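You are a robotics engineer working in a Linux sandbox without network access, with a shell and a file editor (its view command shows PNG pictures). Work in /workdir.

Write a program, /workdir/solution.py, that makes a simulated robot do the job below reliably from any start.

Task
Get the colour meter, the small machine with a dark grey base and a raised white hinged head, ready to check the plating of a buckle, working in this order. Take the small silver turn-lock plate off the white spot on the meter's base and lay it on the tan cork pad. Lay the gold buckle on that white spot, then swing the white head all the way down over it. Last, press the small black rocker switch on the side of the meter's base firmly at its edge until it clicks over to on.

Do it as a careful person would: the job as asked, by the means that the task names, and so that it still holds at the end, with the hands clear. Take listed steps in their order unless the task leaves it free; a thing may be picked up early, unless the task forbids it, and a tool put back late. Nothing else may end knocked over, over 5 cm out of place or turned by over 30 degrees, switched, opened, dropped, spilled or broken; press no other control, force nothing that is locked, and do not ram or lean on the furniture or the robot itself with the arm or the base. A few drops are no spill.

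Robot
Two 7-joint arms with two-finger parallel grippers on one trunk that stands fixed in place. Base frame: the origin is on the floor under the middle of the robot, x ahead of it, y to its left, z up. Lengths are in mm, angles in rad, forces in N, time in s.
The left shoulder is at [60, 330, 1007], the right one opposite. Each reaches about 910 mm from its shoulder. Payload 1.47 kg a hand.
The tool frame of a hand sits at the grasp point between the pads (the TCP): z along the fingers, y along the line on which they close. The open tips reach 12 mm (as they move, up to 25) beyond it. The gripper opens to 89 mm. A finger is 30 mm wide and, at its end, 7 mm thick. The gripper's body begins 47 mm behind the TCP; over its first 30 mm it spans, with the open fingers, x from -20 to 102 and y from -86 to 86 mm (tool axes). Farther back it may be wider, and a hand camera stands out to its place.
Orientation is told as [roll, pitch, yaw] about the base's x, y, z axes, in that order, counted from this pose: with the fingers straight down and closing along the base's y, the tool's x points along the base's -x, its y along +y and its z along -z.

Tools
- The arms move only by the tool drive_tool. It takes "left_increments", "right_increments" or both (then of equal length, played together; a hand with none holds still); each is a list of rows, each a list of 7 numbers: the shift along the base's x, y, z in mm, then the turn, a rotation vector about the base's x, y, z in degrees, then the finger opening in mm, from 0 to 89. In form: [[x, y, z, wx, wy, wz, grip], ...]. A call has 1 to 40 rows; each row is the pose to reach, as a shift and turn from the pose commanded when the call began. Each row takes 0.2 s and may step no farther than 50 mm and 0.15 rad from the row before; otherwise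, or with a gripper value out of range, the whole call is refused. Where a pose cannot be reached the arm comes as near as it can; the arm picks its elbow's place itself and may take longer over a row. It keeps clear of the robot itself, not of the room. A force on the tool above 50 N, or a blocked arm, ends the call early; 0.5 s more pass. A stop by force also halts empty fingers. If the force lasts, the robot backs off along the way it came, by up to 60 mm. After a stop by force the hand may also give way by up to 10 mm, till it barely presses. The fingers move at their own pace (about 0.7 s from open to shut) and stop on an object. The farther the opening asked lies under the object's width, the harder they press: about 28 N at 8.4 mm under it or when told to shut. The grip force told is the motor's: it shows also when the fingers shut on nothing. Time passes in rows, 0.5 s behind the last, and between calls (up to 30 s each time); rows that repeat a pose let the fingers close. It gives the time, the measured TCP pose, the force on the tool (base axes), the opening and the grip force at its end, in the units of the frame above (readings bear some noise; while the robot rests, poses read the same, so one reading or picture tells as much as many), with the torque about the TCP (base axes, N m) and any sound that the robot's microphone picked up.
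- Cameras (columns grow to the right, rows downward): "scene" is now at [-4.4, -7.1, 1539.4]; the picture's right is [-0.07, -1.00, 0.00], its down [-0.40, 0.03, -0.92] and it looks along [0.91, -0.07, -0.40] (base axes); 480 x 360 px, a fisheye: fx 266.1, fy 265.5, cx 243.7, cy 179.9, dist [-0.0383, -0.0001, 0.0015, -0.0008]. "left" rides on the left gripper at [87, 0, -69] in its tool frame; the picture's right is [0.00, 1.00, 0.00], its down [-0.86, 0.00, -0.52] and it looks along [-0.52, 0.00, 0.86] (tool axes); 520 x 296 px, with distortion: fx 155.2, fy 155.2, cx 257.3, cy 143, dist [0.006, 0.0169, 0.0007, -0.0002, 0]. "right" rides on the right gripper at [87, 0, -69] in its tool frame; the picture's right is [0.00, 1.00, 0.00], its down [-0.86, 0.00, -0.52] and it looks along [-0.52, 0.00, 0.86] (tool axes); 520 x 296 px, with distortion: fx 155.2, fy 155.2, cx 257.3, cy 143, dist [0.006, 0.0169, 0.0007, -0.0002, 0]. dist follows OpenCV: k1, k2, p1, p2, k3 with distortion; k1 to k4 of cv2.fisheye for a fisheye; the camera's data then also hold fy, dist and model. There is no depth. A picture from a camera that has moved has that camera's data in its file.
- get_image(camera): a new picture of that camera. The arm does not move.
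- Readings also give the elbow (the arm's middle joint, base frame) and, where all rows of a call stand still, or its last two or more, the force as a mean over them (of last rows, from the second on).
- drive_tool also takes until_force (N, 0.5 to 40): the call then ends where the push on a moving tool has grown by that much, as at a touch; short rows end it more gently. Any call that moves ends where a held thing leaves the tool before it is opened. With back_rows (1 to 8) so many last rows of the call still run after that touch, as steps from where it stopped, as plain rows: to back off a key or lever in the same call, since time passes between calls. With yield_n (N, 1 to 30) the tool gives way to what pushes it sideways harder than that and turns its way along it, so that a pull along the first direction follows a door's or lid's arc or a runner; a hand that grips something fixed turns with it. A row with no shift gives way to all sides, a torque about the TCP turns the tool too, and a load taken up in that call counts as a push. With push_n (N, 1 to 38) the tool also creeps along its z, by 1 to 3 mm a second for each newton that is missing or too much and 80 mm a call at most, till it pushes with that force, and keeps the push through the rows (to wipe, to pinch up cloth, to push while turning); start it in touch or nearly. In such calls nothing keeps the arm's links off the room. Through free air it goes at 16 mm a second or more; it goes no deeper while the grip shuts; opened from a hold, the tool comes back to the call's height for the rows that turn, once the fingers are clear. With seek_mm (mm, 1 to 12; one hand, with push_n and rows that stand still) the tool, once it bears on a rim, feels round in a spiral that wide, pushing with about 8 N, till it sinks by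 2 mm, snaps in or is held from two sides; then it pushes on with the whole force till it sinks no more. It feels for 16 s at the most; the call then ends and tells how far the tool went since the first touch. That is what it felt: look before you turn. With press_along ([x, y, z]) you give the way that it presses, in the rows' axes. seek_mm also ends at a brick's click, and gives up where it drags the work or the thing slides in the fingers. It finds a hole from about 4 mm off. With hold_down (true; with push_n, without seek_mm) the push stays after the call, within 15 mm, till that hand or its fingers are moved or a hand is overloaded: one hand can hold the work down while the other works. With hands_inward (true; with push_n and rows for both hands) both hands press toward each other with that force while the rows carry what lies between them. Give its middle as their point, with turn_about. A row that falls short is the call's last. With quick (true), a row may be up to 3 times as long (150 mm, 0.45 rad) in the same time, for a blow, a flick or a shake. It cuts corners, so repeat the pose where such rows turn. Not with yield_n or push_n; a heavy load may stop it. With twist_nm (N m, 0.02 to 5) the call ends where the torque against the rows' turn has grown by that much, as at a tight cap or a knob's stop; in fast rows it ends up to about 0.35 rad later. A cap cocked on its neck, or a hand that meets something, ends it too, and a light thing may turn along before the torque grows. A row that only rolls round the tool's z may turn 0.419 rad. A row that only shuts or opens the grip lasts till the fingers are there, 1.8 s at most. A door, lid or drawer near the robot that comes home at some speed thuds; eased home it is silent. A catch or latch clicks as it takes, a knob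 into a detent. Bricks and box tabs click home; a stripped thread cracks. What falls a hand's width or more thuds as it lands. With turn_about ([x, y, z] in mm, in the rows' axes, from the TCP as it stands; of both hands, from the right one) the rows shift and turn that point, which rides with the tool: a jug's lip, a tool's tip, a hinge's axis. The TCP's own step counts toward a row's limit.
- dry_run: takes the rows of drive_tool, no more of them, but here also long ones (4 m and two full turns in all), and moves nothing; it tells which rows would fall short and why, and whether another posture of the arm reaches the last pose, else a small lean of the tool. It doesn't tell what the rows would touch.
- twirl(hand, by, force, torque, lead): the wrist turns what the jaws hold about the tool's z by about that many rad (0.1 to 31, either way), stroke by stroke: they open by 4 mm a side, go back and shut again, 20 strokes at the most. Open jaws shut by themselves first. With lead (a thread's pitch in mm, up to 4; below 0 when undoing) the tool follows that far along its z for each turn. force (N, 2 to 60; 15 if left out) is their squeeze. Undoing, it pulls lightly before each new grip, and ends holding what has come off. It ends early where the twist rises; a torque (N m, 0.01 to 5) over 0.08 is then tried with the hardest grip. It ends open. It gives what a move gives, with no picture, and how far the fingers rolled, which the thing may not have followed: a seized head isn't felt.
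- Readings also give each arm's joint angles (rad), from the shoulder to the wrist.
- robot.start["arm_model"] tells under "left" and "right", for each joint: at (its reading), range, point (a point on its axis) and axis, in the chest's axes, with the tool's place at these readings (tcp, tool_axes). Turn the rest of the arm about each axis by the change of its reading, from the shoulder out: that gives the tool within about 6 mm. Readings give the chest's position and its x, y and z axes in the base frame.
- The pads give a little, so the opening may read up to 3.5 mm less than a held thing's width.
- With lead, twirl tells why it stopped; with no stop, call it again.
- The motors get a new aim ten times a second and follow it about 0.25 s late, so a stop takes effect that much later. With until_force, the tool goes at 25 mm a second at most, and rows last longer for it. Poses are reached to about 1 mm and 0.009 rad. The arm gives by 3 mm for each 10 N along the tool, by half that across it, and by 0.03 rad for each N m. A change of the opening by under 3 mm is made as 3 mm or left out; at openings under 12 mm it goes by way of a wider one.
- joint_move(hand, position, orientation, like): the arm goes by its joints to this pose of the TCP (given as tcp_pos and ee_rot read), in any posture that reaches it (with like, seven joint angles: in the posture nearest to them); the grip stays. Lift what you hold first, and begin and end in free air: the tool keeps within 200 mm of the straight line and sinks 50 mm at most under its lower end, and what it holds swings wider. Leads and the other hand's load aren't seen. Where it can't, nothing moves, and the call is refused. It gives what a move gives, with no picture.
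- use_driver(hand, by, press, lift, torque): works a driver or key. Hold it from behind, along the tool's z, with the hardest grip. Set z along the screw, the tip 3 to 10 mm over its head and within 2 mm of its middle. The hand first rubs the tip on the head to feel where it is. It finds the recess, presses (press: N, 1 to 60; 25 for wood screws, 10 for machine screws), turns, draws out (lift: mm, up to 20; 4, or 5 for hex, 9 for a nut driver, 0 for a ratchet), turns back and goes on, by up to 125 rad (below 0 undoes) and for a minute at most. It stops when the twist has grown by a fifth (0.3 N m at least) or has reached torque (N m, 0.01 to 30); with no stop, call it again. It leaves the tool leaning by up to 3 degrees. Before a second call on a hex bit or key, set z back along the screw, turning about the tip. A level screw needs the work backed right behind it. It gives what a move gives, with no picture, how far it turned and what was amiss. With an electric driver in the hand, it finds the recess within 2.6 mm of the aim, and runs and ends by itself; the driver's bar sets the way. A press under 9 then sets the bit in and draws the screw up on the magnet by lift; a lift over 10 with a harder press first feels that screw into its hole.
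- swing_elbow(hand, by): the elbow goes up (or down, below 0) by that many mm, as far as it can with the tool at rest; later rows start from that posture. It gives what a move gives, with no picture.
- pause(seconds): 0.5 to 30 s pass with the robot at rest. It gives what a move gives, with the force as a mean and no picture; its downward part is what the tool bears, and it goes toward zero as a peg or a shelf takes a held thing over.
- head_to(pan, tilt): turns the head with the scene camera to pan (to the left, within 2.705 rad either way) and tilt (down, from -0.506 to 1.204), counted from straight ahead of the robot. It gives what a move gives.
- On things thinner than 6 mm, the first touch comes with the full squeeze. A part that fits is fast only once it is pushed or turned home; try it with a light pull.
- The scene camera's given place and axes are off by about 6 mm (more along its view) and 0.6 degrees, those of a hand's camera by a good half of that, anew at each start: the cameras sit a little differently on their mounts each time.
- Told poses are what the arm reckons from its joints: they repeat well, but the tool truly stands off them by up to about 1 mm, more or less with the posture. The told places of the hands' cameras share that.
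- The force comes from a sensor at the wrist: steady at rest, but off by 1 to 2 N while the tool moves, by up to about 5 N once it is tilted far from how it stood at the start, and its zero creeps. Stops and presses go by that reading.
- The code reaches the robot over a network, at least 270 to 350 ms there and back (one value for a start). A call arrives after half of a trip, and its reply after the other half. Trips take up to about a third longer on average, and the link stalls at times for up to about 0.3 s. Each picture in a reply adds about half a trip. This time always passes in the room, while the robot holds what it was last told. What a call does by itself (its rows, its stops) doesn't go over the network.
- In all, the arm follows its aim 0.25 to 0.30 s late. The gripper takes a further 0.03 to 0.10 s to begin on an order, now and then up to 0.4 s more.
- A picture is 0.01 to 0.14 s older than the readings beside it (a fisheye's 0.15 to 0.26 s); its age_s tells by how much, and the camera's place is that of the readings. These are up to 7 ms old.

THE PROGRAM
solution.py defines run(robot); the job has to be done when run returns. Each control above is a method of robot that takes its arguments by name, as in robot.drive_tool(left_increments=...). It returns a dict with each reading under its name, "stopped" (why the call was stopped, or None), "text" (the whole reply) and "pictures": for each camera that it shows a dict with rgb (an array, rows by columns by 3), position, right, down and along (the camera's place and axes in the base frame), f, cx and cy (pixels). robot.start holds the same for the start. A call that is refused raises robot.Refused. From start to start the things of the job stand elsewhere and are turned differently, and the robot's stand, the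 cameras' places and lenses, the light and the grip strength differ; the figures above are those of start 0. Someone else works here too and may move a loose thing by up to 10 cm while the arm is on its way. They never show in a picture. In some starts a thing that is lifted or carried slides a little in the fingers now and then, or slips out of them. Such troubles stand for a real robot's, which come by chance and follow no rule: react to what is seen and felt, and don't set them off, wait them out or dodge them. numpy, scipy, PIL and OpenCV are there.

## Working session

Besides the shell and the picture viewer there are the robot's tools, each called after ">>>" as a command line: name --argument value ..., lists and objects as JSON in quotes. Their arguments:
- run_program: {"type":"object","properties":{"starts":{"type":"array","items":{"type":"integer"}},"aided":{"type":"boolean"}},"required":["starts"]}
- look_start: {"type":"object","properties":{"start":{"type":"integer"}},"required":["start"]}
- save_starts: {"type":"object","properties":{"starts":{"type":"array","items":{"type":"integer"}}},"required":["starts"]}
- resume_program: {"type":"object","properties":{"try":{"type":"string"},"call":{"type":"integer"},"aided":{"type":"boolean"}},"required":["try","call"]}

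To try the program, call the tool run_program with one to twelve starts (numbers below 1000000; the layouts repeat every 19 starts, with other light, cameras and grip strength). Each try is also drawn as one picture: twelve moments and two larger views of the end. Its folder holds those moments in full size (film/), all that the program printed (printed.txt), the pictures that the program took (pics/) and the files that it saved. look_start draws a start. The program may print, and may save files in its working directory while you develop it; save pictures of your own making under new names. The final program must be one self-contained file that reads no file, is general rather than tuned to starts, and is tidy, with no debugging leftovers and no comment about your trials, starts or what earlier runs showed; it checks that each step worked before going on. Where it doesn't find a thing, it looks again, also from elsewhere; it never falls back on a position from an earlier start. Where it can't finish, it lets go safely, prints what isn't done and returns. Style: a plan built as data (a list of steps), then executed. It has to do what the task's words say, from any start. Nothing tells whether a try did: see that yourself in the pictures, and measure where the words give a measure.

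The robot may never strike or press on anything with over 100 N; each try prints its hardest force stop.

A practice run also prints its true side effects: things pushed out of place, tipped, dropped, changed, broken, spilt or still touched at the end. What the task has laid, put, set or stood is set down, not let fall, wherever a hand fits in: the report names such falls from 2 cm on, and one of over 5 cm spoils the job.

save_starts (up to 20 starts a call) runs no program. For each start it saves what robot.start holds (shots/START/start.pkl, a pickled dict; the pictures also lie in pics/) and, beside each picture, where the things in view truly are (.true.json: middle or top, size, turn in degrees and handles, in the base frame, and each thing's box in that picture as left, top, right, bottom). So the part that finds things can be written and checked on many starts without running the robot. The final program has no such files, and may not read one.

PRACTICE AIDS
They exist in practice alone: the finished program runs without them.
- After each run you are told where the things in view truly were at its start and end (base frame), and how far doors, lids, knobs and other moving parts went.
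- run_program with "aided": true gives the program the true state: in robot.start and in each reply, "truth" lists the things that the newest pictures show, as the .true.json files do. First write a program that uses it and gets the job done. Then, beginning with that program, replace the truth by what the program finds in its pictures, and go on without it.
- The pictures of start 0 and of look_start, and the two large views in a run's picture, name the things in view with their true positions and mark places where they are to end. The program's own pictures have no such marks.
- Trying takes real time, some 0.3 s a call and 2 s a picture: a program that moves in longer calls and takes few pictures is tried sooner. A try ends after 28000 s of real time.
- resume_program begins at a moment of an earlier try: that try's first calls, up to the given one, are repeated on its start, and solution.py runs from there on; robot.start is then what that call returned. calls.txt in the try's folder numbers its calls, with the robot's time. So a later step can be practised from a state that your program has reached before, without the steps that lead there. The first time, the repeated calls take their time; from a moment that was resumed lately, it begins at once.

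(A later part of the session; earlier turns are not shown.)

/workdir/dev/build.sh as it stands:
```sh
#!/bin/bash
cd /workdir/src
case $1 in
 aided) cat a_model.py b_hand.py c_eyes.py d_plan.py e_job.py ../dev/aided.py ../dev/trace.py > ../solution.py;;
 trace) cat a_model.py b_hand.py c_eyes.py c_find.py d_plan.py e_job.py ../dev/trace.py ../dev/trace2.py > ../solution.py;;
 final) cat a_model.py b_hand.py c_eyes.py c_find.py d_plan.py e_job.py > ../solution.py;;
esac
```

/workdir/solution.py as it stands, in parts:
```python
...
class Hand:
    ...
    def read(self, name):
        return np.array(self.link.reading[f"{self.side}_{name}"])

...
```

```bash
cd /workdir && cat src/c_eyes.py && cat src/c_find.py
```

```text
# ---------------------------------------------------------------- pictures

def corners(low, high):
    return np.array(list(product(*zip(low, high))), float)


def ramp(values, low, high):
    return np.clip((values - low) / (high - low), 0, 1)


class Picture:
    """A camera's picture, with maps of its edges and of the colours that matter."""

    def __init__(self, shot, eye_shift=0.0):
        self.shot = shot
        self.eye = np.array(shot["position"]) + eye_shift
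        self.axes = np.array([shot["right"], shot["down"], shot["along"]])
        rgb = shot["rgb"].astype(np.float32)
        red, green, blue = np.log(rgb + 8).transpose(2, 0, 1)
        self.colour = np.dstack([green, red - green, green - blue])
        edges = self.edge_map(rgb)
        self.maps = {"edges": edges, "busy": np.linalg.norm(edges, axis=-1), "black": ramp(green, 4.3, 3.7)}

    @staticmethod
    def edge_map(rgb):
        """Each pixel's edge as a vector: twice its normal's angle, and a strength below 1."""
        rgb = cv2.GaussianBlur(rgb, (0, 0), 0.6)
        du, dv = (cv2.Scharr(rgb, -1, *order) / 32 for order in ((1, 0), (0, 1)))
        tensor = np.dstack([(du * du - dv * dv).mean(2), (2 * du * dv).mean(2), (du * du + dv * dv).mean(2)])
        tensor = cv2.GaussianBlur(tensor, (0, 0), 0.6)
        contrast = np.sqrt(tensor[..., 2:]) + 1e-3
        return tensor[..., :2] / (contrast * (contrast + 8))

    def map_colours(self, wood):
        """Maps the colours by how they differ from the bench's wood, which cancels the light's cast."""
        light, red, yellow = (cv2.GaussianBlur(self.colour, (0, 0), 0.6) - wood.astype(np.float32)).transpose(2, 0, 1)
        grey = ramp(red + yellow, -0.1, -0.3)
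        self.maps.update(
            grey=grey * ramp(light, 0.5, 0.3),
            white=grey * ramp(light, 0.1, 0.4),
            gold=ramp(yellow - red, 0.05, 0.35) * ramp(yellow, -0.05, 0.1),
            cork=ramp(yellow - red, 0.05, 0.15) * ramp(yellow, -0.03, 0.04) * ramp(red, 0.16, 0.06),
            shine=np.clip(3 * (light - cv2.medianBlur(light.copy(), 5)), -1, 1))

    def covered(self, points, radius, blur=1):
        """The pixels on which balls round the points show."""
        mask = np.zeros(self.colour.shape[:2], np.uint8)
        depths = (points - self.eye) @ self.axes[2]
        for pixel, depth in zip(self.pixels(points[depths > 25]), depths[depths > 25]):
            cv2.circle(mask, tuple(np.rint(pixel).astype(int).tolist()), int(radius * self.shot["f"] / depth) + blur, 1, -1)
        return mask > 0

    def blank(self, points):
        """Leaves out of all maps what is hidden behind the points."""
        hidden = self.covered(points, 6)
        for image in (self.colour, *self.maps.values()):
            image[hidden] = np.nan

    def discount(self, points):
        """Weakens the edges at points where they are known to belong to something else."""
        known = self.covered(points, 1.5, 2)
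        for name in ("edges", "busy", "shine"):
            self.maps[name][known] *= 0.25

    def pixels(self, points):
        shot, k = self.shot, self.shot["dist"]
        x, y, z = np.moveaxis((points - self.eye) @ self.axes.T, -1, 0)
        if shot["model"] == "fisheye":
            radius = np.hypot(x, y) + 1e-9
            angle = np.arctan2(radius, z)
            scale = angle * np.polyval([*k[3::-1], 1], angle ** 2) / radius
            u, v = x * scale, y * scale
        else:
            x, y = x / np.maximum(z, 1e-3), y / np.maximum(z, 1e-3)
            square = x * x + y * y
            scale = np.polyval([k[4], k[1], k[0], 1], np.minimum(square, 5))
            u = x * scale + 2 * k[2] * x * y + k[3] * (square + 2 * x * x)
            v = y * scale + 2 * k[3] * x * y + k[2] * (square + 2 * y * y)
        return np.stack([shot["f"] * u + shot["cx"], shot["fy"] * v + shot["cy"]], -1)

    def sample(self, image, points):
        """An image's values where points show in it; not a number for points out of view."""
        pixels = np.clip(self.pixels(points), -9, 9999).astype(np.float32).reshape(-1, 2)
        rows = np.resize(pixels, (len(pixels) // 64 + 1, 64, 2))
        values = cv2.remap(image, rows, None, cv2.INTER_LINEAR, borderValue=(np.nan,) * 4)
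        return values.reshape(-1, *image.shape[2:])[:len(pixels)].reshape(points.shape[:-1] + image.shape[2:])

    def shows(self, points):
        return np.isfinite(self.sample(self.colour, points)[:, 0])

    def shadow(self, points, height):
        """Where the lines of sight through points meet a level."""
        rays = points - self.eye
        return self.eye + rays * (height - self.eye[2]) / rays[..., 2:]


class BenchMap:
    """The bench top from above: its outline, and what else stands on it."""
    CELL = 5
    SIZE = (220, 380)

    def __init__(self, picture, height):
        self.picture = picture
        self.corner = np.array([250.0, -950.0, height])
        colour = cv2.blur(np.nan_to_num(picture.sample(picture.colour, self.points())), (3, 3))
        self.wood = np.median(colour[colour[..., 1:].sum(-1) > 0.15], axis=0)
        for _ in range(3):
            self.bare = (np.abs(colour - self.wood) < (0.5, 0.11, 0.11)).all(-1)
            self.wood = np.median(colour[self.bare], axis=0)
        solid = cv2.morphologyEx(self.bare.astype(np.uint8), cv2.MORPH_OPEN, np.ones((5, 5)))
        _, labels, stats, _ = cv2.connectedComponentsWithStats(solid)
        top = labels == 1 + np.argmax(stats[1:, cv2.CC_STAT_AREA])
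        self.top = cv2.fillConvexPoly(np.zeros(self.SIZE, np.uint8), cv2.convexHull(cv2.findNonZero(top.astype(np.uint8))), 1)
        self.edge = self.signed_distance(1 - self.top)
        self.clutter = None

    def move(self, shift):
        self.corner = self.corner + shift

    def points(self):
        return self.corner + self.CELL * np.dstack([*np.indices(self.SIZE), np.zeros(self.SIZE)])

    def points_on_top(self, every):
        return self.points()[::every, ::every][self.top[::every, ::every] > 0]

    def signed_distance(self, mask):
        return self.CELL * (cv2.distanceTransform(1 - mask, cv2.DIST_L2, 5) - cv2.distanceTransform(mask, cv2.DIST_L2, 5))

    def cells(self, points):
        return np.clip(np.rint((points - self.corner)[..., :2] / self.CELL), 0, np.subtract(self.SIZE, 1)).astype(np.int32)

    def mark_clutter(self, known):
        """Takes for clutter all on the top that is neither wood nor within the known bodies."""
        explained = np.zeros(self.SIZE, np.uint8)
        for body in known:
            outline = cv2.convexHull(self.cells(self.picture.shadow(body, self.corner[2]))[:, ::-1].copy())
            cv2.fillConvexPoly(explained, outline, 1)
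        mask = self.top & ~self.bare & (1 - cv2.dilate(explained, np.ones((7, 7))))
        self.clutter = self.signed_distance(cv2.morphologyEx(mask, cv2.MORPH_OPEN, np.ones((9, 9))))

    def from_clutter(self, points):
        return self.clutter[tuple(np.moveaxis(self.cells(points), -1, 0))]

    def from_edge(self, points):
        return self.edge[tuple(np.moveaxis(self.cells(points), -1, 0))]


# ---------------------------------------------------------------- patterns

@dataclass(frozen=True)
class Cue:
    """Points of a thing at which one of a picture's maps should be strong (or weak, by the weight)."""
    map: str
    weight: float
    points: np.ndarray
    directions: np.ndarray = None

    def placed(self, place):
        directions = None if self.directions is None else self.directions @ turn(Z, place.yaw).T
        return replace(self, points=place.to_world(self.points), directions=directions)


def along(line, spacing):
    """Evenly spaced points on a line of straight pieces, and its direction at each."""
    line = np.asarray(line, float)
    pieces = np.diff(line, axis=0)
    run = np.r_[0, np.cumsum(np.linalg.norm(pieces, axis=1))]
    count = max(int(run[-1] / spacing), 2)
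    stations = (np.arange(count) + 0.5) * run[-1] / count
    piece = np.searchsorted(run, stations) - 1
    directions = pieces[piece] / np.diff(run)[piece, None]
    return line[piece] + directions * (stations - run[piece])[:, None], directions


def edge_cue(weight, lines, spacing):
    return Cue("edges", weight, *map(np.vstack, zip(*(along(line, spacing) for line in lines))))


def rectangle(length, width, z, x=0):
    return np.array([(x + a * length / 2, b * width / 2, z) for a, b in ((1, 1), (-1, 1), (-1, -1), (1, -1), (1, 1))])


def circle(radius):
    return np.array([SPOT_MIDDLE + radius * heading(a) for a in range(0, 361, 10)])


def outline(body, eye):
    """The closed line round a convex body as seen from the eye."""
    rays = body - eye
    ahead = rays.mean(0) / np.linalg.norm(rays.mean(0))
    side = np.cross(ahead, Z)
    flat = np.c_[rays @ side, rays @ np.cross(ahead, side)] / (rays @ ahead)[:, None]
    hull = cv2.convexHull(1000 * flat.astype(np.float32), returnPoints=False).ravel()
    return body[np.r_[hull, hull[0]]]


def beside(line, eye, offset, spacing):
    """Points that show just outside an outline, or inside it for an offset below zero."""
    points, directions = along(line, spacing)
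    normals = np.cross(directions, points - eye)
    normals /= np.linalg.norm(normals, axis=1)[:, None]
    return points + offset * normals * np.sign(np.sum(normals * (points - points.mean(0))))


def rounded(box, radius):
    """Points on a box with rounded edges."""
    ball = shell((-1, -1, -1), (1, 1, 1), 0.5)
    ball = radius * ball / np.linalg.norm(ball, axis=1)[:, None]
    return (corners(np.add(box[0], radius), np.subtract(box[1], radius))[:, None] + ball).reshape(-1, 3)


def blur_margin(eye):
    """An offset wide enough to clear a picture's blur, at the eye's distance."""
    return 2 + np.linalg.norm(eye) / 130


def meter_pattern(eye, head_angle):
    """The cues of the meter's base, pillar, label and spot that the head leaves in sight."""
    base, margin = outline(rounded(BASE, BASE_ROUNDING), eye), blur_margin(eye)
    pillar = [(PILLAR[0][0], y, z) for y, z in ((-38, 35), (-38, 0), (38, 0), (38, 35))]
    cues = [edge_cue(0.35, [base], 8), edge_cue(0.15, [circle(SPOT_RADIUS)], 5),
            edge_cue(0.15, [LABEL], 5), edge_cue(0.15, [pillar], 6),
            Cue("grey", 0.3, beside(base, eye, -margin, 10)), Cue("grey", -0.3, beside(base, eye, margin, 10)),
            Cue("white", 0.1, circle(SPOT_RADIUS - 6)), Cue("white", -0.1, circle(SPOT_RADIUS + 14))]
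    seen = []
    for cue in cues:
        rays = np.linspace(cue.points, eye, 40)[2:]
        in_head = (rays - HINGE) @ turn(Y, head_angle)
        free = np.minimum(box_distance(in_head, *HEAD), box_distance(rays, *PILLAR)).min(0) > 0
        if free.sum() > 3:
            seen.append(Cue(cue.map, cue.weight, cue.points[free], None if cue.directions is None else cue.directions[free]))
    return seen


def head_pattern(eye, angle):
    """The cues of the white head and its black handle, raised by an angle."""
    body = on_head(corners(*HEAD), angle)
    line = outline(body, eye)
    bar = on_head([HANDLE_BAR + y * Y for y in (-22, 22)], angle)
    return [edge_cue(0.4, [line], 10), Cue("white", 0.3, beside(line, eye, -8, 10)),
            Cue("black", 0.3, along(bar, 4)[0])]


def pad_pattern(eye):
    line, margin = outline(corners(*PAD.box()), eye), blur_margin(eye)
    return [edge_cue(0.3, [line], 12), Cue("cork", 0.4, beside(line, eye, -margin, 12)),
            Cue("cork", 0.3, along(rectangle(70, 40, PAD.height), 20)[0]),
            Cue("cork", -0.7, beside(line, eye, margin, 12))]


def buckle_pattern(eye):
    frame = rectangle(BUCKLE.length - 4, BUCKLE.width - 4, BUCKLE.height / 2)
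    line = outline(rounded(BUCKLE.box(), 2.4), eye)
    holes = np.array(list(product((-10, 0, 10), (-7, 7), [BUCKLE.height / 2])))
    return [edge_cue(0.3, [line], 6), Cue("gold", 1.0, along(frame, 5)[0]), Cue("gold", -0.3, holes),
            Cue("gold", -1.0, beside(line, eye, blur_margin(eye), 6))]


def plate_pattern(eye):
    """The cues of the plate's four sides, nearest first, and of its knob; its near rim and crest shine."""
    rim = rectangle(PLATE.length - 1, PLATE.width - 1, 2)
    sides = sorted((rim[i:i + 2] for i in range(4)), key=lambda side: -side.mean(0) @ eye / np.linalg.norm(side.mean(0)))
    (back, _, low), (front, _, high) = KNOB
    crest = [(back, 0, high - 0.7), (front, 0, high - 0.7)]
    feet = sorted(corners(*KNOB)[::2], key=lambda corner: corner @ np.cross(eye, Z))
    ends = [[corner, corner + (high - low) * Z] for corner in (feet[0], feet[-1])]
    top = along(rectangle(32, 18, PLATE.thickness), 8)[0]
    return [*(edge_cue(weight, [side], 4.5) for weight, side in zip((0.3, 0.3, 0.3, 0.2), sides)),
            edge_cue(0.3, [crest], 4), edge_cue(0.25, ends, 2.5),
            Cue("shine", 0.1, along(sides[0], 4)[0] + 0.5 * Z), Cue("shine", 0.25, along(crest, 4)[0]),
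            Cue("grey", 0.3, top), Cue("white", 0.1, top), Cue("black", -0.1, top), Cue("gold", -0.3, along(rim, 8)[0])]


def finger_pattern(pose):
    """The cues of the two finger tips' outlines, in the base frame."""
    half, tip = pose.opening / 2 + 1.1, tip_reach(pose.opening) - 1.5
    line = np.array([(-15, 0, -34), (-15, 0, 0), (15, 0, 0), (15, 5.7, 0), (15, 5.7, -11), (15, 8, -12), (15, 8, -32)])
    lines = [((line + (0, half, tip)) * (1, side, 1)) @ pose.axes.T + pose.at for side in (-1, 1)]
    inside = [(np.array([(x, half + y, tip - z) for x, y in ((15, 3), (0, 0)) for z in (5, 15, 25)]) * (1, side, 1))
              @ pose.axes.T + pose.at for side in (-1, 1)]
    ends = [line[2:4] for line in lines]
    return [edge_cue(0.8, lines, 2), edge_cue(0.2, ends, 1), Cue("black", 0.3, np.vstack(inside))]


def agreement(picture, cues, shifts):
    """How well a picture bears out the cues, for each of several shifts of them."""
    total = np.zeros(len(shifts))
    for cue in cues:
        points = cue.points + shifts[:, None]
        values = picture.sample(picture.maps[cue.map], points)
        if cue.directions is not None:
            u, v = np.moveaxis(picture.pixels(points + cue.directions) - picture.pixels(points), -1, 0)
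            values = (values[..., 0] * (v * v - u * u) - values[..., 1] * 2 * u * v) / (u * u + v * v + 1e-9)
        in_view = np.isfinite(values).sum(1)
        total += cue.weight * np.nansum(values, 1) / np.maximum(in_view, 0.75 * len(cue.points))
    return total


def climb(merit, steps):
    """The nearest peak of a function of small changes, and its height."""
    simplex = np.vstack([np.zeros(len(steps)), np.eye(len(steps))])
    peak = minimize(lambda change: -merit(change * steps), simplex[0], method="Nelder-Mead",
                    options=dict(initial_simplex=simplex, xatol=0.05, fatol=1e-3))
    return peak.x * steps, -peak.fun


def search(picture, pattern, points, yaws, count=3):
    """The places, among all the points and yaws, that fit a pattern best and lie apart."""
    scores = np.zeros((len(yaws), len(points)))
    tiles = np.unique(points[:, :2] // 150, axis=0, return_inverse=True)[1].ravel()
    for (row, yaw), tile in product(enumerate(yaws), np.unique(tiles)):
        middle = Place(points[tiles == tile].mean(0), yaw)
        cues = [cue.placed(middle) for cue in pattern(middle.to_local(picture.eye))]
        scores[row, tiles == tile] = agreement(picture, cues, points[tiles == tile] - middle.at)
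    places = []
    for _ in range(count):
        row, column = np.unravel_index(np.argmax(scores), scores.shape)
        places.append(Place(points[column], yaws[row]))
        alike = np.abs(wrap(np.subtract(yaws, yaws[row]), 180)) < 40
        scores[np.ix_(alike, np.linalg.norm(points - points[column], axis=1) < 15)] = -np.inf
    return places


def refine(picture, pattern, place, free_height=False):
    """The place near a given one that fits a pattern best, and how well it fits."""
    for size in (2.0, 1.0):
        cues, sight = pattern(place.to_local(picture.eye)), place.at - picture.eye
        ways = np.array([X, Y, sight / np.linalg.norm(sight) * 2 * free_height])

        def changed(change):
            return Place(place.at + change[:3] @ ways, place.yaw + change[3])

        change, score = climb(lambda change: agreement(picture, [cue.placed(changed(change)) for cue in cues], np.zeros((1, 3)))[0],
                              size * np.array([1, 1, 1, 1 if free_height else 3]))
        place = changed(change)
    return place, score


def best_fit(picture, pattern, points, yaws, free_height=False):
    if not len(points):
        return None, -np.inf
    return max((refine(picture, pattern, place, free_height) for place in search(picture, pattern, points, yaws)),
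               key=lambda fit: fit[1])


def disc(middle, radius, spacing):
    ticks = np.arange(-(radius // spacing), radius // spacing + 1) * spacing
    return middle + np.array([(x, y, 0) for x, y in product(ticks, ticks) if np.hypot(x, y) <= radius])


# ---------------------------------------------------------------- seeing

class Eyes:
    """Takes pictures and keeps the workplace up to date with what they show."""
    PATTERNS = {PLATE: plate_pattern, BUCKLE: buckle_pattern, PAD: pad_pattern}
    SURE = {PLATE: 0.83, BUCKLE: 0.4, PAD: 0.6}
    LIKELY = {PLATE: 0.72, BUCKLE: 0.25, PAD: 0.4}
    RANGE = {PLATE: 300, BUCKLE: 380, PAD: 420}
    SURE_FROM_AFAR = {BUCKLE: 0.25, PAD: 0.6}
    SURE_OF_METER_FROM_AFAR = 0.45
    SURE_OF_METER = 0.55
    SURE_OF_HEAD = 0.35
    SURE_OF_FINGERS = 0.7

    def __init__(self, link, workplace):
        self.link, self.workplace = link, workplace
        self.mount_errors = {}
        self.rough = set()    # what is known from the scene camera only
        self.hunches = {}     # where the last picture showed something like a thing, but not surely
        self.height_felt = False

    def survey(self):
        """Notes roughly what the scene camera shows; gives the set of things seen."""
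        workplace, picture = self.workplace, Picture(self.link.picture("scene"))
        bench_map = BenchMap(picture, workplace.bench_height if workplace.meter else USUAL_BENCH_HEIGHT)
        picture.map_colours(bench_map.wood)
        points = bench_map.points_on_top(2) + BASE_HEIGHT * Z
        points = points[picture.sample(picture.maps["grey"], points + 60 * X) > 0.3]
        meter, score = best_fit(picture, self.meter_pattern, points, np.arange(-60, 61, 12))
        if score < self.SURE_OF_METER_FROM_AFAR:
            return set()
        workplace.meter, workplace.bench_map, self.rough = meter, bench_map, {METER}
        if PLATE not in workplace.things:
            workplace.things[PLATE] = Place(meter.at, meter.yaw + 90)
            self.rough.add(PLATE)
        head = on_head(np.vstack([corners(*HEAD), corners(*HANDLE)]), workplace.head_angle)
        known = [meter.to_world(corners(*BASE)), meter.to_world(np.vstack([corners(*PILLAR), head]))]
        if self.spot(picture, PAD, "cork", bench_map.points_on_top(2)):
            known.append(workplace.things[PAD].to_world(corners(*PAD.box())))
        bench_map.mark_clutter(known)
        points = bench_map.points_on_top(1)
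        self.spot(picture, BUCKLE, "gold", points[bench_map.from_clutter(points) > 12])
        return self.rough

    def spot(self, picture, kind, colour, points):
        points = self.workplace.support(points, kind)
        points = points[picture.sample(cv2.dilate(picture.maps[colour], np.ones((5, 5))), points) > 0.3]
        place, score = best_fit(picture, self.PATTERNS[kind], points, np.arange(0, 180, 15))
        if score > self.SURE_FROM_AFAR[kind]:
            self.workplace.things[kind] = place
            self.rough.add(kind)
        return kind in self.rough

    def meter_pattern(self, eye):
        return meter_pattern(eye, self.workplace.head_angle)

    def take(self, hand):
        """A picture of a hand's camera, set right by where the fingers show in it, without the fingers."""
        shot, pose = self.link.picture(hand.side), hand.pose.opened(float(hand.read("width")))
        if hand.side not in self.mount_errors and pose.opening > 50:
            self.find_mount_error(hand.side, Picture(shot), pose)
        picture = Picture(shot, pose.axes @ self.mount_errors.get(hand.side, np.zeros(3)))
        picture.map_colours(self.wood_in(picture))
        fingers, rest = gripper_shape(round(pose.opening))
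        picture.blank(np.vstack([fingers * (0.7, 1, 0.8), rest]) @ pose.axes.T + pose.at)
        return picture

    def find_mount_error(self, side, picture, pose):
        cues = finger_pattern(pose)
        shifts = np.array(list(product(np.arange(-9, 9.1, 1.5), repeat=3)))
        rough = shifts[np.argmax(agreement(picture, cues, shifts))]
        change, score = climb(lambda change: agreement(picture, cues, (rough + change)[None])[0], np.ones(3))
        if score > self.SURE_OF_FINGERS:
            self.mount_errors[side] = -(rough + change) @ pose.axes

    def wood_in(self, picture):
        """The colour of the bare bench top near the camera."""
        bench_map = self.workplace.bench_map
        points = bench_map.points_on_top(3)
        colours = picture.sample(picture.colour, points)
        brown = (np.abs(colours[:, 1:] - bench_map.wood[1:]) < 0.15).all(1) & (colours[:, 0] > 4)
        nearest = np.argsort(np.linalg.norm(points[brown] - picture.eye, axis=1))[:400]
        return np.median(colours[brown][nearest], axis=0) if brown.any() else bench_map.wood

    def see_meter(self, hand):
        """Tells whether a hand's camera shows the meter, and notes its place."""
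        picture, workplace = self.take(hand), self.workplace
        for radius, yaws in ((27, [0]), (130, np.arange(-30, 31, 10))):
            meter, score = best_fit(picture, self.meter_pattern, disc(workplace.meter.at, radius, 4.5),
                                    workplace.meter.yaw + np.array(yaws), free_height=not self.height_felt)
            if score > self.SURE_OF_METER:
                self.note_meter(meter)
                return True
        return False

    def note_meter(self, meter):
        """Heights go by the meter's, and what was seen from afar is off by as much as the meter was."""
        workplace = self.workplace
        shift = meter.at - workplace.meter.at
        for kind, place in workplace.things.items():
            workplace.things[kind] = replace(place, at=place.at + (shift if kind in self.rough else shift * Z))
        if METER in self.rough:
            workplace.bench_map.move(shift)
        workplace.meter, self.rough = meter, set()

    def note_felt_height(self, higher):
        """Sets all heights right by how much higher than expected a top was felt."""
        self.note_meter(replace(self.workplace.meter, at=self.workplace.meter.at + higher * Z))
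        self.height_felt = True

    def see(self, hand, kind, near=None):
        """Tells whether a hand's camera shows a thing near a point or its last place, and notes where."""
        workplace = self.workplace
        if near is None and kind not in workplace.things:
            return False
        picture = self.take(hand)
        if kind is PLATE:
            picture.discount(self.meter_edges(picture))
        near = workplace.things[kind].at if near is None else near
        place, score = best_fit(picture, self.PATTERNS[kind], self.possible_places(picture, kind, near), np.arange(0, 180, 15))
        self.hunches.pop(kind, None)
        if score > self.SURE[kind]:
            workplace.things[kind] = place
        elif score > self.LIKELY[kind]:
            self.hunches[kind] = place
        return score > self.SURE[kind]

    def meter_edges(self, picture):
        """Points on the edges that the meter itself shows."""
        meter = self.workplace.meter
        eye = meter.to_local(picture.eye)
        lines = [outline(rounded(BASE, BASE_ROUNDING), eye), rectangle(206, 136, -2, 40), outline(corners(*PILLAR), eye), LABEL]
        white = picture.sample(picture.maps["white"], meter.to_world(circle(SPOT_RADIUS - 3))) > 0.8
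        return meter.to_world(np.vstack([along(line, 2)[0] for line in lines] + [circle(SPOT_RADIUS)[white]]))

    def possible_places(self, picture, kind, near):
        """The points near by at which a thing could lie, and where the picture shows something."""
        workplace = self.workplace
        points = workplace.support(disc(near, 135, 8 if kind is PAD else 3), kind)
        ranges = np.linalg.norm(points - picture.eye, axis=1)
        points = points[(ranges < self.RANGE[kind]) & (picture.eye[2] - points[:, 2] > 0.28 * ranges)
                        & (workplace.bench_map.from_edge(points) > -15) & picture.shows(points)]
        if kind is PLATE:
            strength = cv2.dilate(np.nan_to_num(picture.maps["busy"]), np.ones((5, 5)))
            points = points[picture.sample(strength, points + PLATE.height * Z) > 0.3]
        rays = np.linspace(points + 8 * Z, picture.eye, 25)
        return points[(workplace.from_meter(rays).min(0) > 0) & (workplace.from_meter(points + 12 * Z) > 10)]

    def see_head(self, hand):
        """Notes by how much the head is raised, if the picture shows it."""
        picture, meter = self.take(hand), self.workplace.meter
        angles = np.arange(0, 66, 0.5)
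        scores = [agreement(picture, [cue.placed(meter) for cue in head_pattern(meter.to_local(picture.eye), angle)],
                            np.zeros((1, 3)))[0] for angle in angles]
        if max(scores) > self.SURE_OF_HEAD:
            self.workplace.head_angle = angles[np.argmax(scores)]
```

```bash
cd /workdir && cat src/d_plan.py
```

```text
# ---------------------------------------------------------------- planning moves

@dataclass(frozen=True)
class Move:
    """A way to a working pose, found free and within reach."""
    hand: Hand
    posture: tuple    # the ready posture to set out from, or None to go on from where the hand is
    way: list         # the poses to pass, in free air
    pose: Pose        # the working pose
    joints: np.ndarray
    stroke: np.ndarray = None    # the push or pull to make from there


class Planner:
    """Chooses among possible poses those that an arm can reach with the most room to spare."""
    ROOMY = np.array([14, 25])     # gaps to the known things and to clutter that are ample
    TIGHTEST = 3
    VIEWING_GAP = 35
    TILTS = (35, 38, 41, 31, 26)
    CARRY_HEIGHT = 12              # above the meter's base
    HOVERS = ((20, 38), (30, 22), (35, 10))
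    STAND_OFFS = ((70, 75), (100, 35), (25, 110))

    def __init__(self, workplace):
        self.workplace = workplace

    def gaps(self, pose, ignore=None):
        return np.minimum(self.workplace.clearance(pose, ignore), self.ROOMY)

    def ranked(self, options, ignore=None):
        """Sorts (pose, penalty) options, best first, and leaves out those that do not fit."""
        rated = [(self.gaps(pose, ignore), penalty, pose) for pose, penalty in options]
        rated.sort(key=lambda r: r[1] - r[0] @ (1, 0.3))
        return [pose for gaps, _, pose in rated if gaps[0] >= self.TIGHTEST]

    def passage(self, hand, joints, start, poses, ignore=None):
        """The joint angles after a way that is nowhere much tighter than at its ends, or None."""
        path = subdivide(start, poses, 20, 8)
        joints = hand.chain.follow(joints, path)
        if joints is None:
            return None
        least = np.minimum(self.gaps(start, ignore), self.gaps(poses[-1], ignore)) - (2, 5)
        least[0] = min(least[0], 8)
        return joints if all((self.gaps(pose, ignore) >= least).all() for pose in path) else None

    def moves(self, hands, poses, ways, ignore=None):
        """Yields a move for each of the poses that can be reached by one of its ways."""
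        for hand in hands:
            starts = [(posture, *posture) for posture in hand.postures]
            if not hand.parked:
                starts.insert(0, (None, hand.pose, hand.read("joint angles")))
            for pose in poses:
                able = [s for s in starts if hand.chain.follow(s[2], subdivide(s[1], [pose], 60, 20)) is not None]
                for (posture, start, joints), way in product(able, ways(pose)):
                    joints = self.passage(hand, joints, start, [*way, pose], ignore)
                    if joints is not None:
                        yield Move(hand, posture, way, pose, joints)
                        break

    def ways_in(self, pose):
        """Ways that end hovering just short of a pose."""
        return [[*lead, pose.backed(*hover)] for hover in self.HOVERS
                for lead in [[]] + [[pose.backed(*off)] for off in self.STAND_OFFS]]

    def ways_along(self, pose, short):
        """Ways that come in along the fingers and end short of a pose."""
        end, farther = (pose.shifted(-back * pose.axes[:, 2]) for back in (short, short + 65))
        return [[end], [farther, end], [farther.backed(30, 50), end]]

    def way_back(self, hand):
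        """The roomiest way from a working pose to one from which the place can be seen."""
        here = hand.pose
        ways = [[here.backed(*hover), here.backed(*off)] for off, hover in product(self.STAND_OFFS, self.HOVERS)]
        return max(ways, key=lambda way: min(8, *(self.gaps(pose)[0] for pose in subdivide(here, way, 20)[1:])))

    def way_out(self, hand):
        """A way from where the hand is to one of its ready poses."""
        here, joints = hand.pose, hand.read("joint angles")
        for off, (ready, _) in product(((0, 0), *self.STAND_OFFS), hand.postures):
            way = [here.backed(*off), ready.opened(here.opening)]
            if self.passage(hand, joints, here, way) is not None:
                return way
        return [here.backed(*self.STAND_OFFS[1]), here.backed(160, 100)]

    def view(self, hands, point, swing):
        """A move that shows a point to a hand's camera, by choice from the given side."""
        yaw, options = self.workplace.meter.yaw, []
        for azimuth, tilt, off in product(range(-60, 61, 15), (35, 45), ((45, 75), (110, 90), (180, 110))):
            pose = tips_on(point, attitude(yaw + azimuth, tilt), 60).backed(*off)
            if (self.workplace.in_sight(pose.at + pose.axes @ CAMERA, point)
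                    and self.workplace.clearance(pose)[0] > self.VIEWING_GAP):
                options.append((pose, 0.05 * abs(azimuth - swing) + 0.2 * tilt + 0.05 * off[0]))
        ways = lambda pose: [[]] + [[pose.backed(*off)] for off in self.STAND_OFFS]
        return next(self.moves(hands, self.ranked(options), ways), None)

    def grasp(self, hands, kind, targets):
        """A move that puts the open fingers round a thing, from which it can be taken to a target."""
        place, yaw = self.workplace.things[kind], self.workplace.meter.yaw
        now, options = hands[0].pose, []
        for quarter, skew, tilt, short, play in product(range(4), (0, -7, 7, -14, 14), self.TILTS, (0, 7), (18, 11)):
            azimuth = place.yaw + 90 * quarter + skew
            if abs(wrap(azimuth - yaw)) < 100:
                span = kind.length if quarter % 2 else kind.width
                pose = tips_on(place.at - short * heading(azimuth), attitude(azimuth, tilt), span + play)
                options.append((pose, 0.25 * abs(skew) + 0.1 * abs(tilt - 35) + 0.5 * short - 0.5 * play
                                + 0.02 * np.linalg.norm(pose.turn_from(now))))
        for move in islice(self.moves(hands, self.ranked(options, kind), self.ways_in, kind), 12):
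            if self.carry(move.hand, move.joints, move.pose, kind, place.at, targets):
                return move
        return None

    def carry(self, hand, joints, start, kind, origin, targets):
        """The way on which a held thing, now at origin, comes to rest on one of the targets."""
        meter = self.workplace.meter
        grip = origin - start.at
        cruise = meter.at[2] + self.CARRY_HEIGHT

        def held_at(point, swing):
            return Pose(point - turn(Z, swing) @ grip, turn(Z, swing) @ start.axes, start.opening)

        azimuth = np.degrees(np.arctan2(start.axes[1, 2], start.axes[0, 2]))
        options = [(held_at(target, wrap(meter.yaw + end - azimuth)), 3 * rank + 0.03 * abs(end))
                   for (rank, target), end in product(enumerate(targets), range(-70, 71, 10))]
        for end in self.ranked(options, kind):
            if hand.chain.follow(joints, subdivide(start, [end], 60, 20)) is None:
                continue
            swing = end.turn_from(start)[2]
            target = end.at + turn(Z, swing) @ grip
            for line in self.carry_lines(origin, target):
                line[:, 2] = cruise
                run = np.r_[0, np.cumsum(np.linalg.norm(np.diff(line, axis=0), axis=1))] + 1e-6
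                way = [held_at(point, swing * part) for point, part in zip(line, run / run[-1])] + [end]
                if self.passage(hand, joints, start, way, kind) is not None:
                    return way
        return None

    def carry_lines(self, origin, target):
        """Lines over the bench between two points, straight or round the front of the meter's head."""
        meter = self.workplace.meter
        a, b = meter.to_local(origin), meter.to_local(target)
        lines = [[a, b]]
        for front in (-25, -50):
            ahead_a, ahead_b = ((min(p[0], front), p[1], 0) for p in (a, b))
            lines += [[a, ahead_a, b], [a, ahead_b, b], [a, ahead_a, ahead_b, b], [a - 12 * X, ahead_a, ahead_b, b]]
        for wide in (-190, 190):
            if max(a[1] * wide, b[1] * wide) > abs(wide) * BASE[1][1]:
                lines.append([a, (-40, wide, 0), b])
        return [meter.to_world(line) for line in lines]

    def drag(self, hands, kind):
        """A move that sets the shut finger tips on a thing in a tight place, to pull it from there."""
        workplace = self.workplace
        place, meter = workplace.things[kind], workplace.meter
        if place.at[2] > meter.at[2] - 5:
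            pull = meter.to_world((5, 0, 0)) - place.at
        else:
            ring = np.array([place.at + 50 * heading(a) for a in range(0, 360, 30)])
            room = np.minimum(workplace.distance(ring + 60 * Z, kind), workplace.clutter_distance(ring))
            walls = box_distance(meter.to_local(ring), *BASE)
            pull = ring[np.argmax(np.min([room + 0.1 * walls, walls, workplace.bench_map.from_edge(ring)], 0))] - place.at
        pull = pull * (1, 1, 0)
        options = []
        flats = place.to_world(list(product((-15, 15), (-8, 8), [kind.thickness])) if kind is PLATE else [kind.thickness * Z])
        for azimuth, tilt, roll in product(range(-60, 61, 15), (35, 50, 60, 68, 75), range(-165, 181, 15)):
            nearest = min(flats, key=lambda point: point @ heading(meter.yaw + azimuth))
            options.append((tips_on(nearest, attitude(meter.yaw + azimuth, tilt, roll), 0), 0.01 * abs(roll) + 0.02 * abs(azimuth)))
        ways = lambda pose: self.ways_along(pose.shifted(6 * Z), 70)
        for move in self.moves(hands, self.ranked(options, kind), ways, kind):
            if self.passage(move.hand, move.joints, move.pose, [move.pose.shifted(pull)], kind) is not None:
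                return replace(move, stroke=pull)
        return None

    def head_arc(self, axes, angles):
        """The poses that keep the head's handle bar between the finger tips."""
        bars = self.workplace.meter.to_world([on_head(HANDLE_BAR, angle) for angle in angles])
        return [Pose(bar - 12 * axes[:, 2], axes, 14) for bar in bars]

    def head_grasp(self, hands):
        workplace = self.workplace
        angles = np.linspace(workplace.head_angle, -3, 8)
        for hand, tilt, roll in product(hands, (55, 65, 45), (-90, 90)):
            arc = self.head_arc(attitude(workplace.meter.yaw, tilt, roll * hand.outward), angles)
            for move in self.moves([hand], [arc[0].opened(40)], lambda pose: self.ways_along(pose, 45), HANDLE):
                if hand.chain.follow(move.joints, subdivide(arc[0], arc[1:], 20)) is not None:
                    return move
        return None

    def rocker_press(self, hands):
        """A move that sets the end edge of the shut fingers across the rocker's raised edge.

        The fingers' edge stands nearly upright, so that the push is level even if the height is a little off.
        """
        meter, options = self.workplace.meter, []
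        inward = meter.to_world(Y) - meter.at
        facing, stroke = inward - 0.18 * Z, 20 * inward + 5 * Z
        for azimuth, tilt, flip in product((45, 55), (35, 42, 50), (1, -1)):
            ahead = attitude(meter.yaw + azimuth, tilt)[:, 2]
            edge = np.cross(ahead, facing) / np.linalg.norm(np.cross(ahead, facing))
            outer = np.cross(ahead, edge)
            tcp = meter.to_world(ROCKER_EDGE) - tip_reach(0) * ahead + 7 * outer
            options.append((Pose(tcp - stroke / 2, np.c_[flip * edge, flip * outer, ahead], 0), 0.3 * azimuth))
        ways = lambda pose: [[pose.shifted(up * Z - out * inward), pose.shifted(25 * Z - 10 * inward)]
                             for out, up in ((10, 25), (40, 70), (90, 90))]
        return next((replace(move, stroke=stroke) for move in self.moves(hands, self.ranked(options), ways)), None)
```

```bash
cd /workdir && cat src/e_job.py; cat dev/trace.py dev/trace2.py dev/exp.sh
```

```text
# ---------------------------------------------------------------- doing the job

class Job:
    TRIES = 8
    HEAD_VIEWS = ((0, 0.6), (0.45, 0.6), (-0.45, 0.6), (0, 0.9))
    SEARCH_POINTS = [(x, y, 0) for x, y in ((0, 0), (70, 0), (-120, 0), (0, 170), (0, 340), (130, 200), (0, -170), (0, -340), (130, -200))]
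    SWINGS = (0, 45, -45)
    TOUCH = 3
    ON_SPOT = 7        # the buckle's middle lies this near to the spot's
    ON_PAD = 22        # the plate's middle lies this far inside the pad's edge

    def __init__(self, robot):
        self.link = Link(robot)
        self.hands = [Hand(self.link, side) for side in ("left", "right")]
        self.workplace = Workplace()
        self.planner = Planner(self.workplace)
        self.eyes = Eyes(self.link, self.workplace)
        self.active = None

    # -- getting about

    def hands_for(self, *points):
        """Both hands, the one on the points' side of the meter first."""
        side = sum(self.workplace.meter.to_local(point)[1] for point in points)
        return sorted(self.hands, key=lambda hand: -side * hand.outward - 100 * (hand is self.active))

    def withdraw(self):
        if self.active:
            self.active.drive(self.planner.way_out(self.active))
            self.active = None

    def set_out(self, move):
        """Takes a move's way up to its last pose in free air; tells whether the hand got there."""
        if move.posture or move.hand is not self.active:
            self.withdraw()
        if move.posture:
            move.hand.take_posture(*move.posture)
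        self.active = move.hand
        return not move.way or move.hand.drive(move.way)

    def back_off(self):
        hand = self.active
        hand.drive(self.planner.way_back(hand))

    def clear_hands(self):
        self.withdraw()
        for hand in self.hands:
            hand.park()

    # -- finding things

    def survey(self, *kinds):
        """Looks over the bench with the scene camera, turning the head while something is missing."""
        self.clear_hands()
        missing = {METER, *kinds}
        for pan, tilt in self.HEAD_VIEWS:
            self.link.call("head_to", pan=pan, tilt=tilt)
            missing -= self.eyes.survey()
            if not missing:
                return
        if METER in missing:
            raise Unfinished("the colour meter was not found")

    def go_and_view(self, hands, point, swing=0):
        move = self.planner.view(hands, point, swing)
        return bool(move) and self.set_out(move) and move.hand.drive([move.pose])

    def view_meter(self, hands, part=(0, 0, 0)):
        for swing in (0, 30, -30, 0):
            point = self.workplace.meter.to_world(part)
            if self.go_and_view(hands, point, swing) and self.eyes.see_meter(self.active):
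                return
            if swing:
                self.survey()
        raise Unfinished("the colour meter was not seen from near by")

    def find(self, kind, hands):
        """Finds a thing with a hand's camera, if need be after a new look over the whole bench."""
        if self.active and self.eyes.see(self.active, kind) or self.look_round(kind, hands):
            return
        self.survey(*{kind} - {PLATE})
        self.view_meter(hands)
        if not self.look_round(kind, hands):
            raise Unfinished(f"the {kind.name} was not found")

    def look_round(self, kind, hands):
        """Looks for a thing where it was last, wherever something like it shows, and all round the meter."""
        workplace, hunches = self.workplace, []
        known = [workplace.things[kind].at] if kind in workplace.things else []
        around = workplace.support(workplace.meter.to_world(self.SEARCH_POINTS))
        views = [(hands, *view) for view in product(known, self.SWINGS)]
        views += [(self.hands_for(point), point, 0) for point in around]
        while views:
            hunch = self.eyes.hunches.pop(kind, None)
            if hunch and len(hunches) < 3 and all(hunch.apart(old) > 30 for old in hunches):
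                hunches.append(hunch)
                views[:0] = [(hands, hunch.at, swing) for swing in self.SWINGS]
            order, point, swing = views.pop(0)
            if self.go_and_view(order, point, swing) and self.eyes.see(self.active, kind, point):
                return True
        return False

    def see_goal(self, goal):
        return self.eyes.see(self.active, PAD) if goal is PAD else self.eyes.see_meter(self.active)

    # -- moving a thing

    def targets(self, goal):
        """Where a thing may be laid, best first."""
        if goal is not PAD:
            return [self.workplace.meter.to_world(SPOT_MIDDLE * (0.5, 0, 0))]
        pad = self.workplace.things[PAD]
        points = pad.to_world([(0, 0, PAD.height), *product((-28, 28), (-13, 13), [PAD.height])])
        return [points[0], *sorted(points[1:], key=np.linalg.norm)[:2]]

    def lies_on(self, kind, goal):
        place = self.workplace.things[kind]
        if goal is PAD:
            return self.workplace.margin_on_pad(place.at) > self.ON_PAD
        return place.apart(Place(self.targets(SPOT)[0])) < self.ON_SPOT

    def lay(self, kind, goal):
        """Lays a thing on the pad or on the spot, taking it up anew till it is seen there."""
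        workplace = self.workplace
        hands = self.hands_for(*(workplace.things.get(thing, workplace.meter).at for thing in (kind, goal)))
        self.view_meter(hands)
        if goal is PAD:
            self.find(PAD, hands)
        for _ in range(self.TRIES):
            self.find(kind, hands)
            if self.lies_on(kind, goal):
                return
            hands = self.hands_for(workplace.things[kind].at, self.targets(goal)[0])
            move = self.hover_over(kind, lambda: self.planner.grasp(hands, kind, self.targets(goal)))
            if move is None:
                self.drag_free(kind, hands)
                self.back_off()
            elif self.take(move, kind) and self.carry(move.hand, kind, goal):
                self.set_down(move.hand, kind)
                self.back_off()
                self.see_goal(goal)
            else:
                self.back_off()
        self.find(kind, hands)
        if not self.lies_on(kind, goal):
            raise Unfinished(f"the {kind.name} could not be laid in its place")

    def hover_over(self, kind, plan):
        """Follows a thing till the hand hovers just short of it; gives the move, or None if none fits."""
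        for _ in range(self.TRIES):
            move, before = plan(), self.workplace.things[kind]
            if move is None:
                return None
            if not (self.set_out(move) and self.eyes.see(move.hand, kind)):
                self.back_off()
                self.find(kind, [move.hand])
                continue
            now = self.workplace.things[kind]
            pose = move.pose.shifted(now.at - before.at)
            if (now.apart(before) < 5 and abs(wrap(now.yaw - before.yaw, 180)) < 8
                    and self.planner.gaps(pose, kind)[0] >= self.planner.TIGHTEST - 1):
                return replace(move, pose=pose)
        raise Unfinished(f"the hand could not be brought to the {kind.name}")

    def take(self, move, kind):
        """Sets the finger tips down beside a thing and grips it; tells whether it is held."""
        hand, pose = move.hand, move.pose
        hand.drive([pose.shifted(9 * Z)], until_force=self.TOUCH)
        if self.link.reading["stopped"] or not hand.feel(pose.shifted(-9 * Z), self.TOUCH):
            return False
        higher = hand.pose.at[2] - pose.at[2]
        hand.drive([hand.pose.shifted(0.8 * Z)])
        width = hand.grip(0)
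        if not any(-3.5 < width - span < 5 for span in (kind.length, kind.width)):
            hand.grip(pose.opening)
            return False
        self.eyes.note_felt_height(higher)
        offset = hand.pose.axes.T @ (self.workplace.things[kind].at - hand.pose.at)
        hand.holding = Hold(kind, width, offset * (1, 0, 1))
        return True

    def still_held(self, hand):
        """Tells whether the fingers hold their thing, and notes where it is or was last."""
        hold, pose = hand.holding, hand.pose
        point = self.workplace.support(pose.at + pose.axes @ hold.offset)
        self.workplace.things[hold.kind] = replace(self.workplace.things[hold.kind], at=point)
        if hand.read("width") < hold.width / 2:
            hand.holding = None
        return hand.holding is not None

    def carry(self, hand, kind, goal):
        """Carries the held thing low till it hangs over its goal, looking for the goal on arrival."""
        for _ in range(self.TRIES):
            targets, start = self.targets(goal), hand.pose.opened(hand.holding.width)
            origin = start.at + start.axes @ hand.holding.offset
            way = self.planner.carry(hand, hand.read("joint angles"), start, kind, origin, targets)
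            if way is None:
                break
            arrived = hand.drive([pose.opened(0) for pose in way[:-1]], 20)
            if not self.still_held(hand):
                return False
            self.see_goal(goal)
            if arrived and np.linalg.norm(self.targets(goal)[0] - targets[0]) < (10 if goal is PAD else 3):
                break
        return True

    def set_down(self, hand, kind):
        """Lowers the held thing till it rests, and lets go."""
        self.still_held(hand)
        hold, pose = hand.holding, hand.pose
        if hold:
            above_bench = (pose.at + pose.axes @ hold.offset)[2] - self.workplace.bench_height
            hand.feel(pose.shifted(-(above_bench + 10) * Z), self.TOUCH)
            hand.drive([hand.pose.shifted(0.5 * Z)])
            hand.grip(hold.width + 14)
            hand.holding = None

    def drag_free(self, kind, hands):
        """Draws a thing out of a place where the open fingers do not fit round it."""
        move = self.hover_over(kind, lambda: self.planner.drag(hands, kind))
        if move is None:
            raise Unfinished(f"the {kind.name} lies where no hand can take it")
        hand, place = move.hand, self.workplace.things[kind]
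        if not hand.feel(move.pose.shifted(6 * Z), self.TOUCH, 5):
            hand.feel(move.pose.shifted(-7 * Z), self.TOUCH, 1)
        hand.drive([hand.pose.shifted(move.stroke)], 4, push_n=4, press_along=[0, 0, -1])
        hand.drive([hand.pose.backed(6, 8)])
        self.workplace.things[kind] = replace(place, at=place.at + move.stroke)

    # -- working the meter

    def lower_head(self):
        """Takes the head's handle loosely between the fingers and leads it down till it rests."""
        workplace, planner = self.workplace, self.planner
        hands = self.hands_for(workplace.meter.at)
        for _ in range(3):
            move = planner.head_grasp(hands)
            if move is None:
                raise Unfinished("the head's handle is out of reach")
            hand, axes = move.hand, move.pose.axes
            if self.set_out(move) and not hand.feel(move.pose, 5, 5):
                hand.grip(14)
                hand.drive(planner.head_arc(axes, np.linspace(workplace.head_angle, 12, 12)), 8, until_force=12)
                if not self.link.reading["stopped"]:
                    hand.drive(planner.head_arc(axes, (8, 4, 0, -4)), 2, until_force=4)
                hand.grip(40)
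            hand.drive([hand.pose.shifted(-60 * axes[:, 2])])
            self.eyes.see_head(hand)
            if workplace.head_angle < 6:
                return
        raise Unfinished("the head is not all the way down")

    def switch_on(self):
        """Presses the rocker's raised edge till it clicks, but not so hard that the meter slides."""
        hands = self.hands_for(self.workplace.meter.to_world(-200 * Y))
        for force in (5, 7, 10):
            self.view_meter(hands[:1], (-50, BASE[0][1], 0))
            move = self.planner.rocker_press(hands[:1])
            if move is None:
                raise Unfinished("the rocker switch is out of reach")
            hand = move.hand
            if self.set_out(move) and not hand.feel(move.pose, self.TOUCH, 5):
                self.link.heard.clear()
                hand.feel(move.pose.shifted(move.stroke), force, 1)
                hand.drive([move.pose])
            clicked = any("click" in sound for sound in self.link.heard)
            hand.drive(move.way[::-1])
            if clicked:
                return
        raise Unfinished("the rocker switch did not click")

    def let_go(self):
        """Sets down whatever is held and takes the hands away."""
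        for hand in self.hands:
            if hand.holding:
                self.set_down(hand, hand.holding.kind)
                self.back_off()
        self.clear_hands()


PLAN = [
    ("find the meter, the pad and the buckle", Job.survey, (PAD, BUCKLE)),
    ("lay the turn-lock plate on the cork pad", Job.lay, (PLATE, PAD)),
    ("lay the buckle on the white spot", Job.lay, (BUCKLE, SPOT)),
    ("swing the head down over the buckle", Job.lower_head, ()),
    ("press the rocker switch on", Job.switch_on, ()),
    ("take the hands clear", Job.clear_hands, ()),
]


def run(robot):
    job = Job(robot)
    for index, (description, step, arguments) in enumerate(PLAN):
        try:
            step(job, *arguments)
        except (Unfinished, robot.Refused) as trouble:
            print(f"Stopped: {trouble}. Not done: " + "; ".join(entry[0] for entry in PLAN[index:]) + ".")
            job.let_go()
            return
        print(f"Done: {description}.")


_call = Link.call
def _traced(self, name, **a):
    r = _call(self, name, **a)
    if name != 'get_image':
        side = a.get('hand') or ('left' if 'left_increments' in a else 'right')
        extra = ' REACH' if 'out of reach' in r['text'] else ''
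        rows = a.get(side + '_increments')
        open('trace.txt', 'a').write(f"{r['time']:.1f} {name} {side} n={len(rows) if rows else ''} uf={a.get('until_force','')} p={r[side+'_tcp_pos']} r={r[side+'_ee_rot']} F={r[side+'_ft_force']} w={r[side+'_width']} q={r[side+'_joint angles']} {r.get('heard') or ''} {r['stopped'] or ''}{extra}\n")
        if extra or r.get('heard') or (r['stopped'] and 'as much as was asked' not in r['stopped']): print('  !!', r['time'], name, side, r['stopped'], r.get('heard'), extra)
    return r
Link.call = _traced
def _wrap(cls, name, show):
    f = getattr(cls, name)
    def g(self, *a, **k):
        import time
        t = time.process_time(); r = f(self, *a, **k); print('  ', name, show(self, r, *a), f'{time.process_time()-t:.1f}s'); return r
    setattr(cls, name, g)
def _mv(s, m, *a):
    if m is None: return 'NONE'
    z = m.pose.axes[:, 2]
    return f"{m.hand.side} {'' if m.posture is None else 'posture%+.0f' % m.posture[1][6]} az {np.degrees(np.arctan2(z[1], z[0])):.0f} tilt {np.degrees(np.arccos(-z[2])):.0f} roll {np.degrees(np.arctan2(-m.pose.axes[2,1],-m.pose.axes[2,0])):.0f} w {m.pose.opening:.0f} way {len(m.way)} gaps {s.gaps(m.pose, a[1] if len(a) > 1 and isinstance(a[1], Kind) else None).round()}"
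_wrap(Planner, 'grasp', _mv); _wrap(Planner, 'drag', _mv)


import pickle, time
def print(*a): open('log.txt', 'a').write(' '.join(map(str, a)) + '\n')
_fits, _T, _n = [], {}, [0]
_best_fit = best_fit
def best_fit(*a, **k):
    r = _best_fit(*a, **k); _fits.append(r); return r
def _picture(self, camera):
    r = self.call("get_image", camera=camera); _n[0] += 1
    _T.update({t['name']: t for t in r.get('truth') or []})
    pickle.dump({'pic': r['pictures'][camera], 'truth': r.get('truth'), 'state': {k: v for k, v in self.reading.items() if k not in ('pictures', 'arm_model', 'truth')}}, open(f'{_n[0]:02d}_{camera}.pkl', 'wb'))
    return r['pictures'][camera]
Link.picture = _picture
def _true(name):
    t = _T.get(name)
    if not t: return None
    if name == METER: return Place(np.array(t['centre']) * [1, 1, 0] - 40 * heading(t['yaw'] + 90) + 1025 * Z, t['yaw'] + 90)
    return Place(np.array([*t['centre'][:2], t['foot_top_z'][0]]), t['yaw'])
def _tell(e, name, fit):
    p, sc = fit; t = _true(name)
    if p is None: return f'{name}: none'
    where = p.at if name == METER else e.workplace.meter.to_local(p.at)
    return f"{name}: {sc:.2f} at {where.round(1)} {p.yaw:.0f}" + (f" err {(p.at - t.at).round(1)} {wrap(p.yaw - t.yaw, 180):.0f}" + (f" TILT {_T[name]['tilt']}" if _T[name].get('tilt') else '') if t else '')
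def _eyes(name, show):
    f = getattr(Eyes, name)
    def g(self, *a):
        _fits.clear(); t = time.process_time(); r = f(self, *a)
        print(f"  [{_n[0]}] t={self.link.reading['time']} {'' if r or r is None else 'MISS '}{show(self, *a)} ({time.process_time() - t:.1f}s)"); return r
    setattr(Eyes, name, g)
np.set_printoptions(suppress=True)
_eyes('survey', lambda e: ' | '.join(_tell(e, n, f) for n, f in zip((METER, PAD.name, BUCKLE.name), _fits)))
_eyes('see_meter', lambda e, h: h.side + ' ' + _tell(e, METER, _fits[-1]))
_eyes('see', lambda e, h, k, near=None: h.side + ' ' + (_tell(e, k.name, _fits[-1]) if _fits else k.name))
_eyes('see_head', lambda e, h: f"head {e.workplace.head_angle} true {_T.get('colour meter head', {}).get('now')}")
_eyes('note_felt_height', lambda e, z: f"felt {z:.1f} -> {e.workplace.bench_height:.1f}")
_eyes('find_mount_error', lambda e, side, *a: f"mount {side} {np.round(e.mount_errors.get(side, np.nan), 1)}")
#!/bin/bash
/workdir/dev/build.sh trace; sed "$2" /workdir/dev/$1 >> /workdir/solution.py
```

```bash
cd /workdir && dev/build.sh trace && python -c "import ast;ast.parse(open('solution.py').read())" && wc -l solution.py && ls runs | tail -5
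```

```text
1476 solution.py
015_start36
016_start34
017_start34
018_start34
019_start34
```

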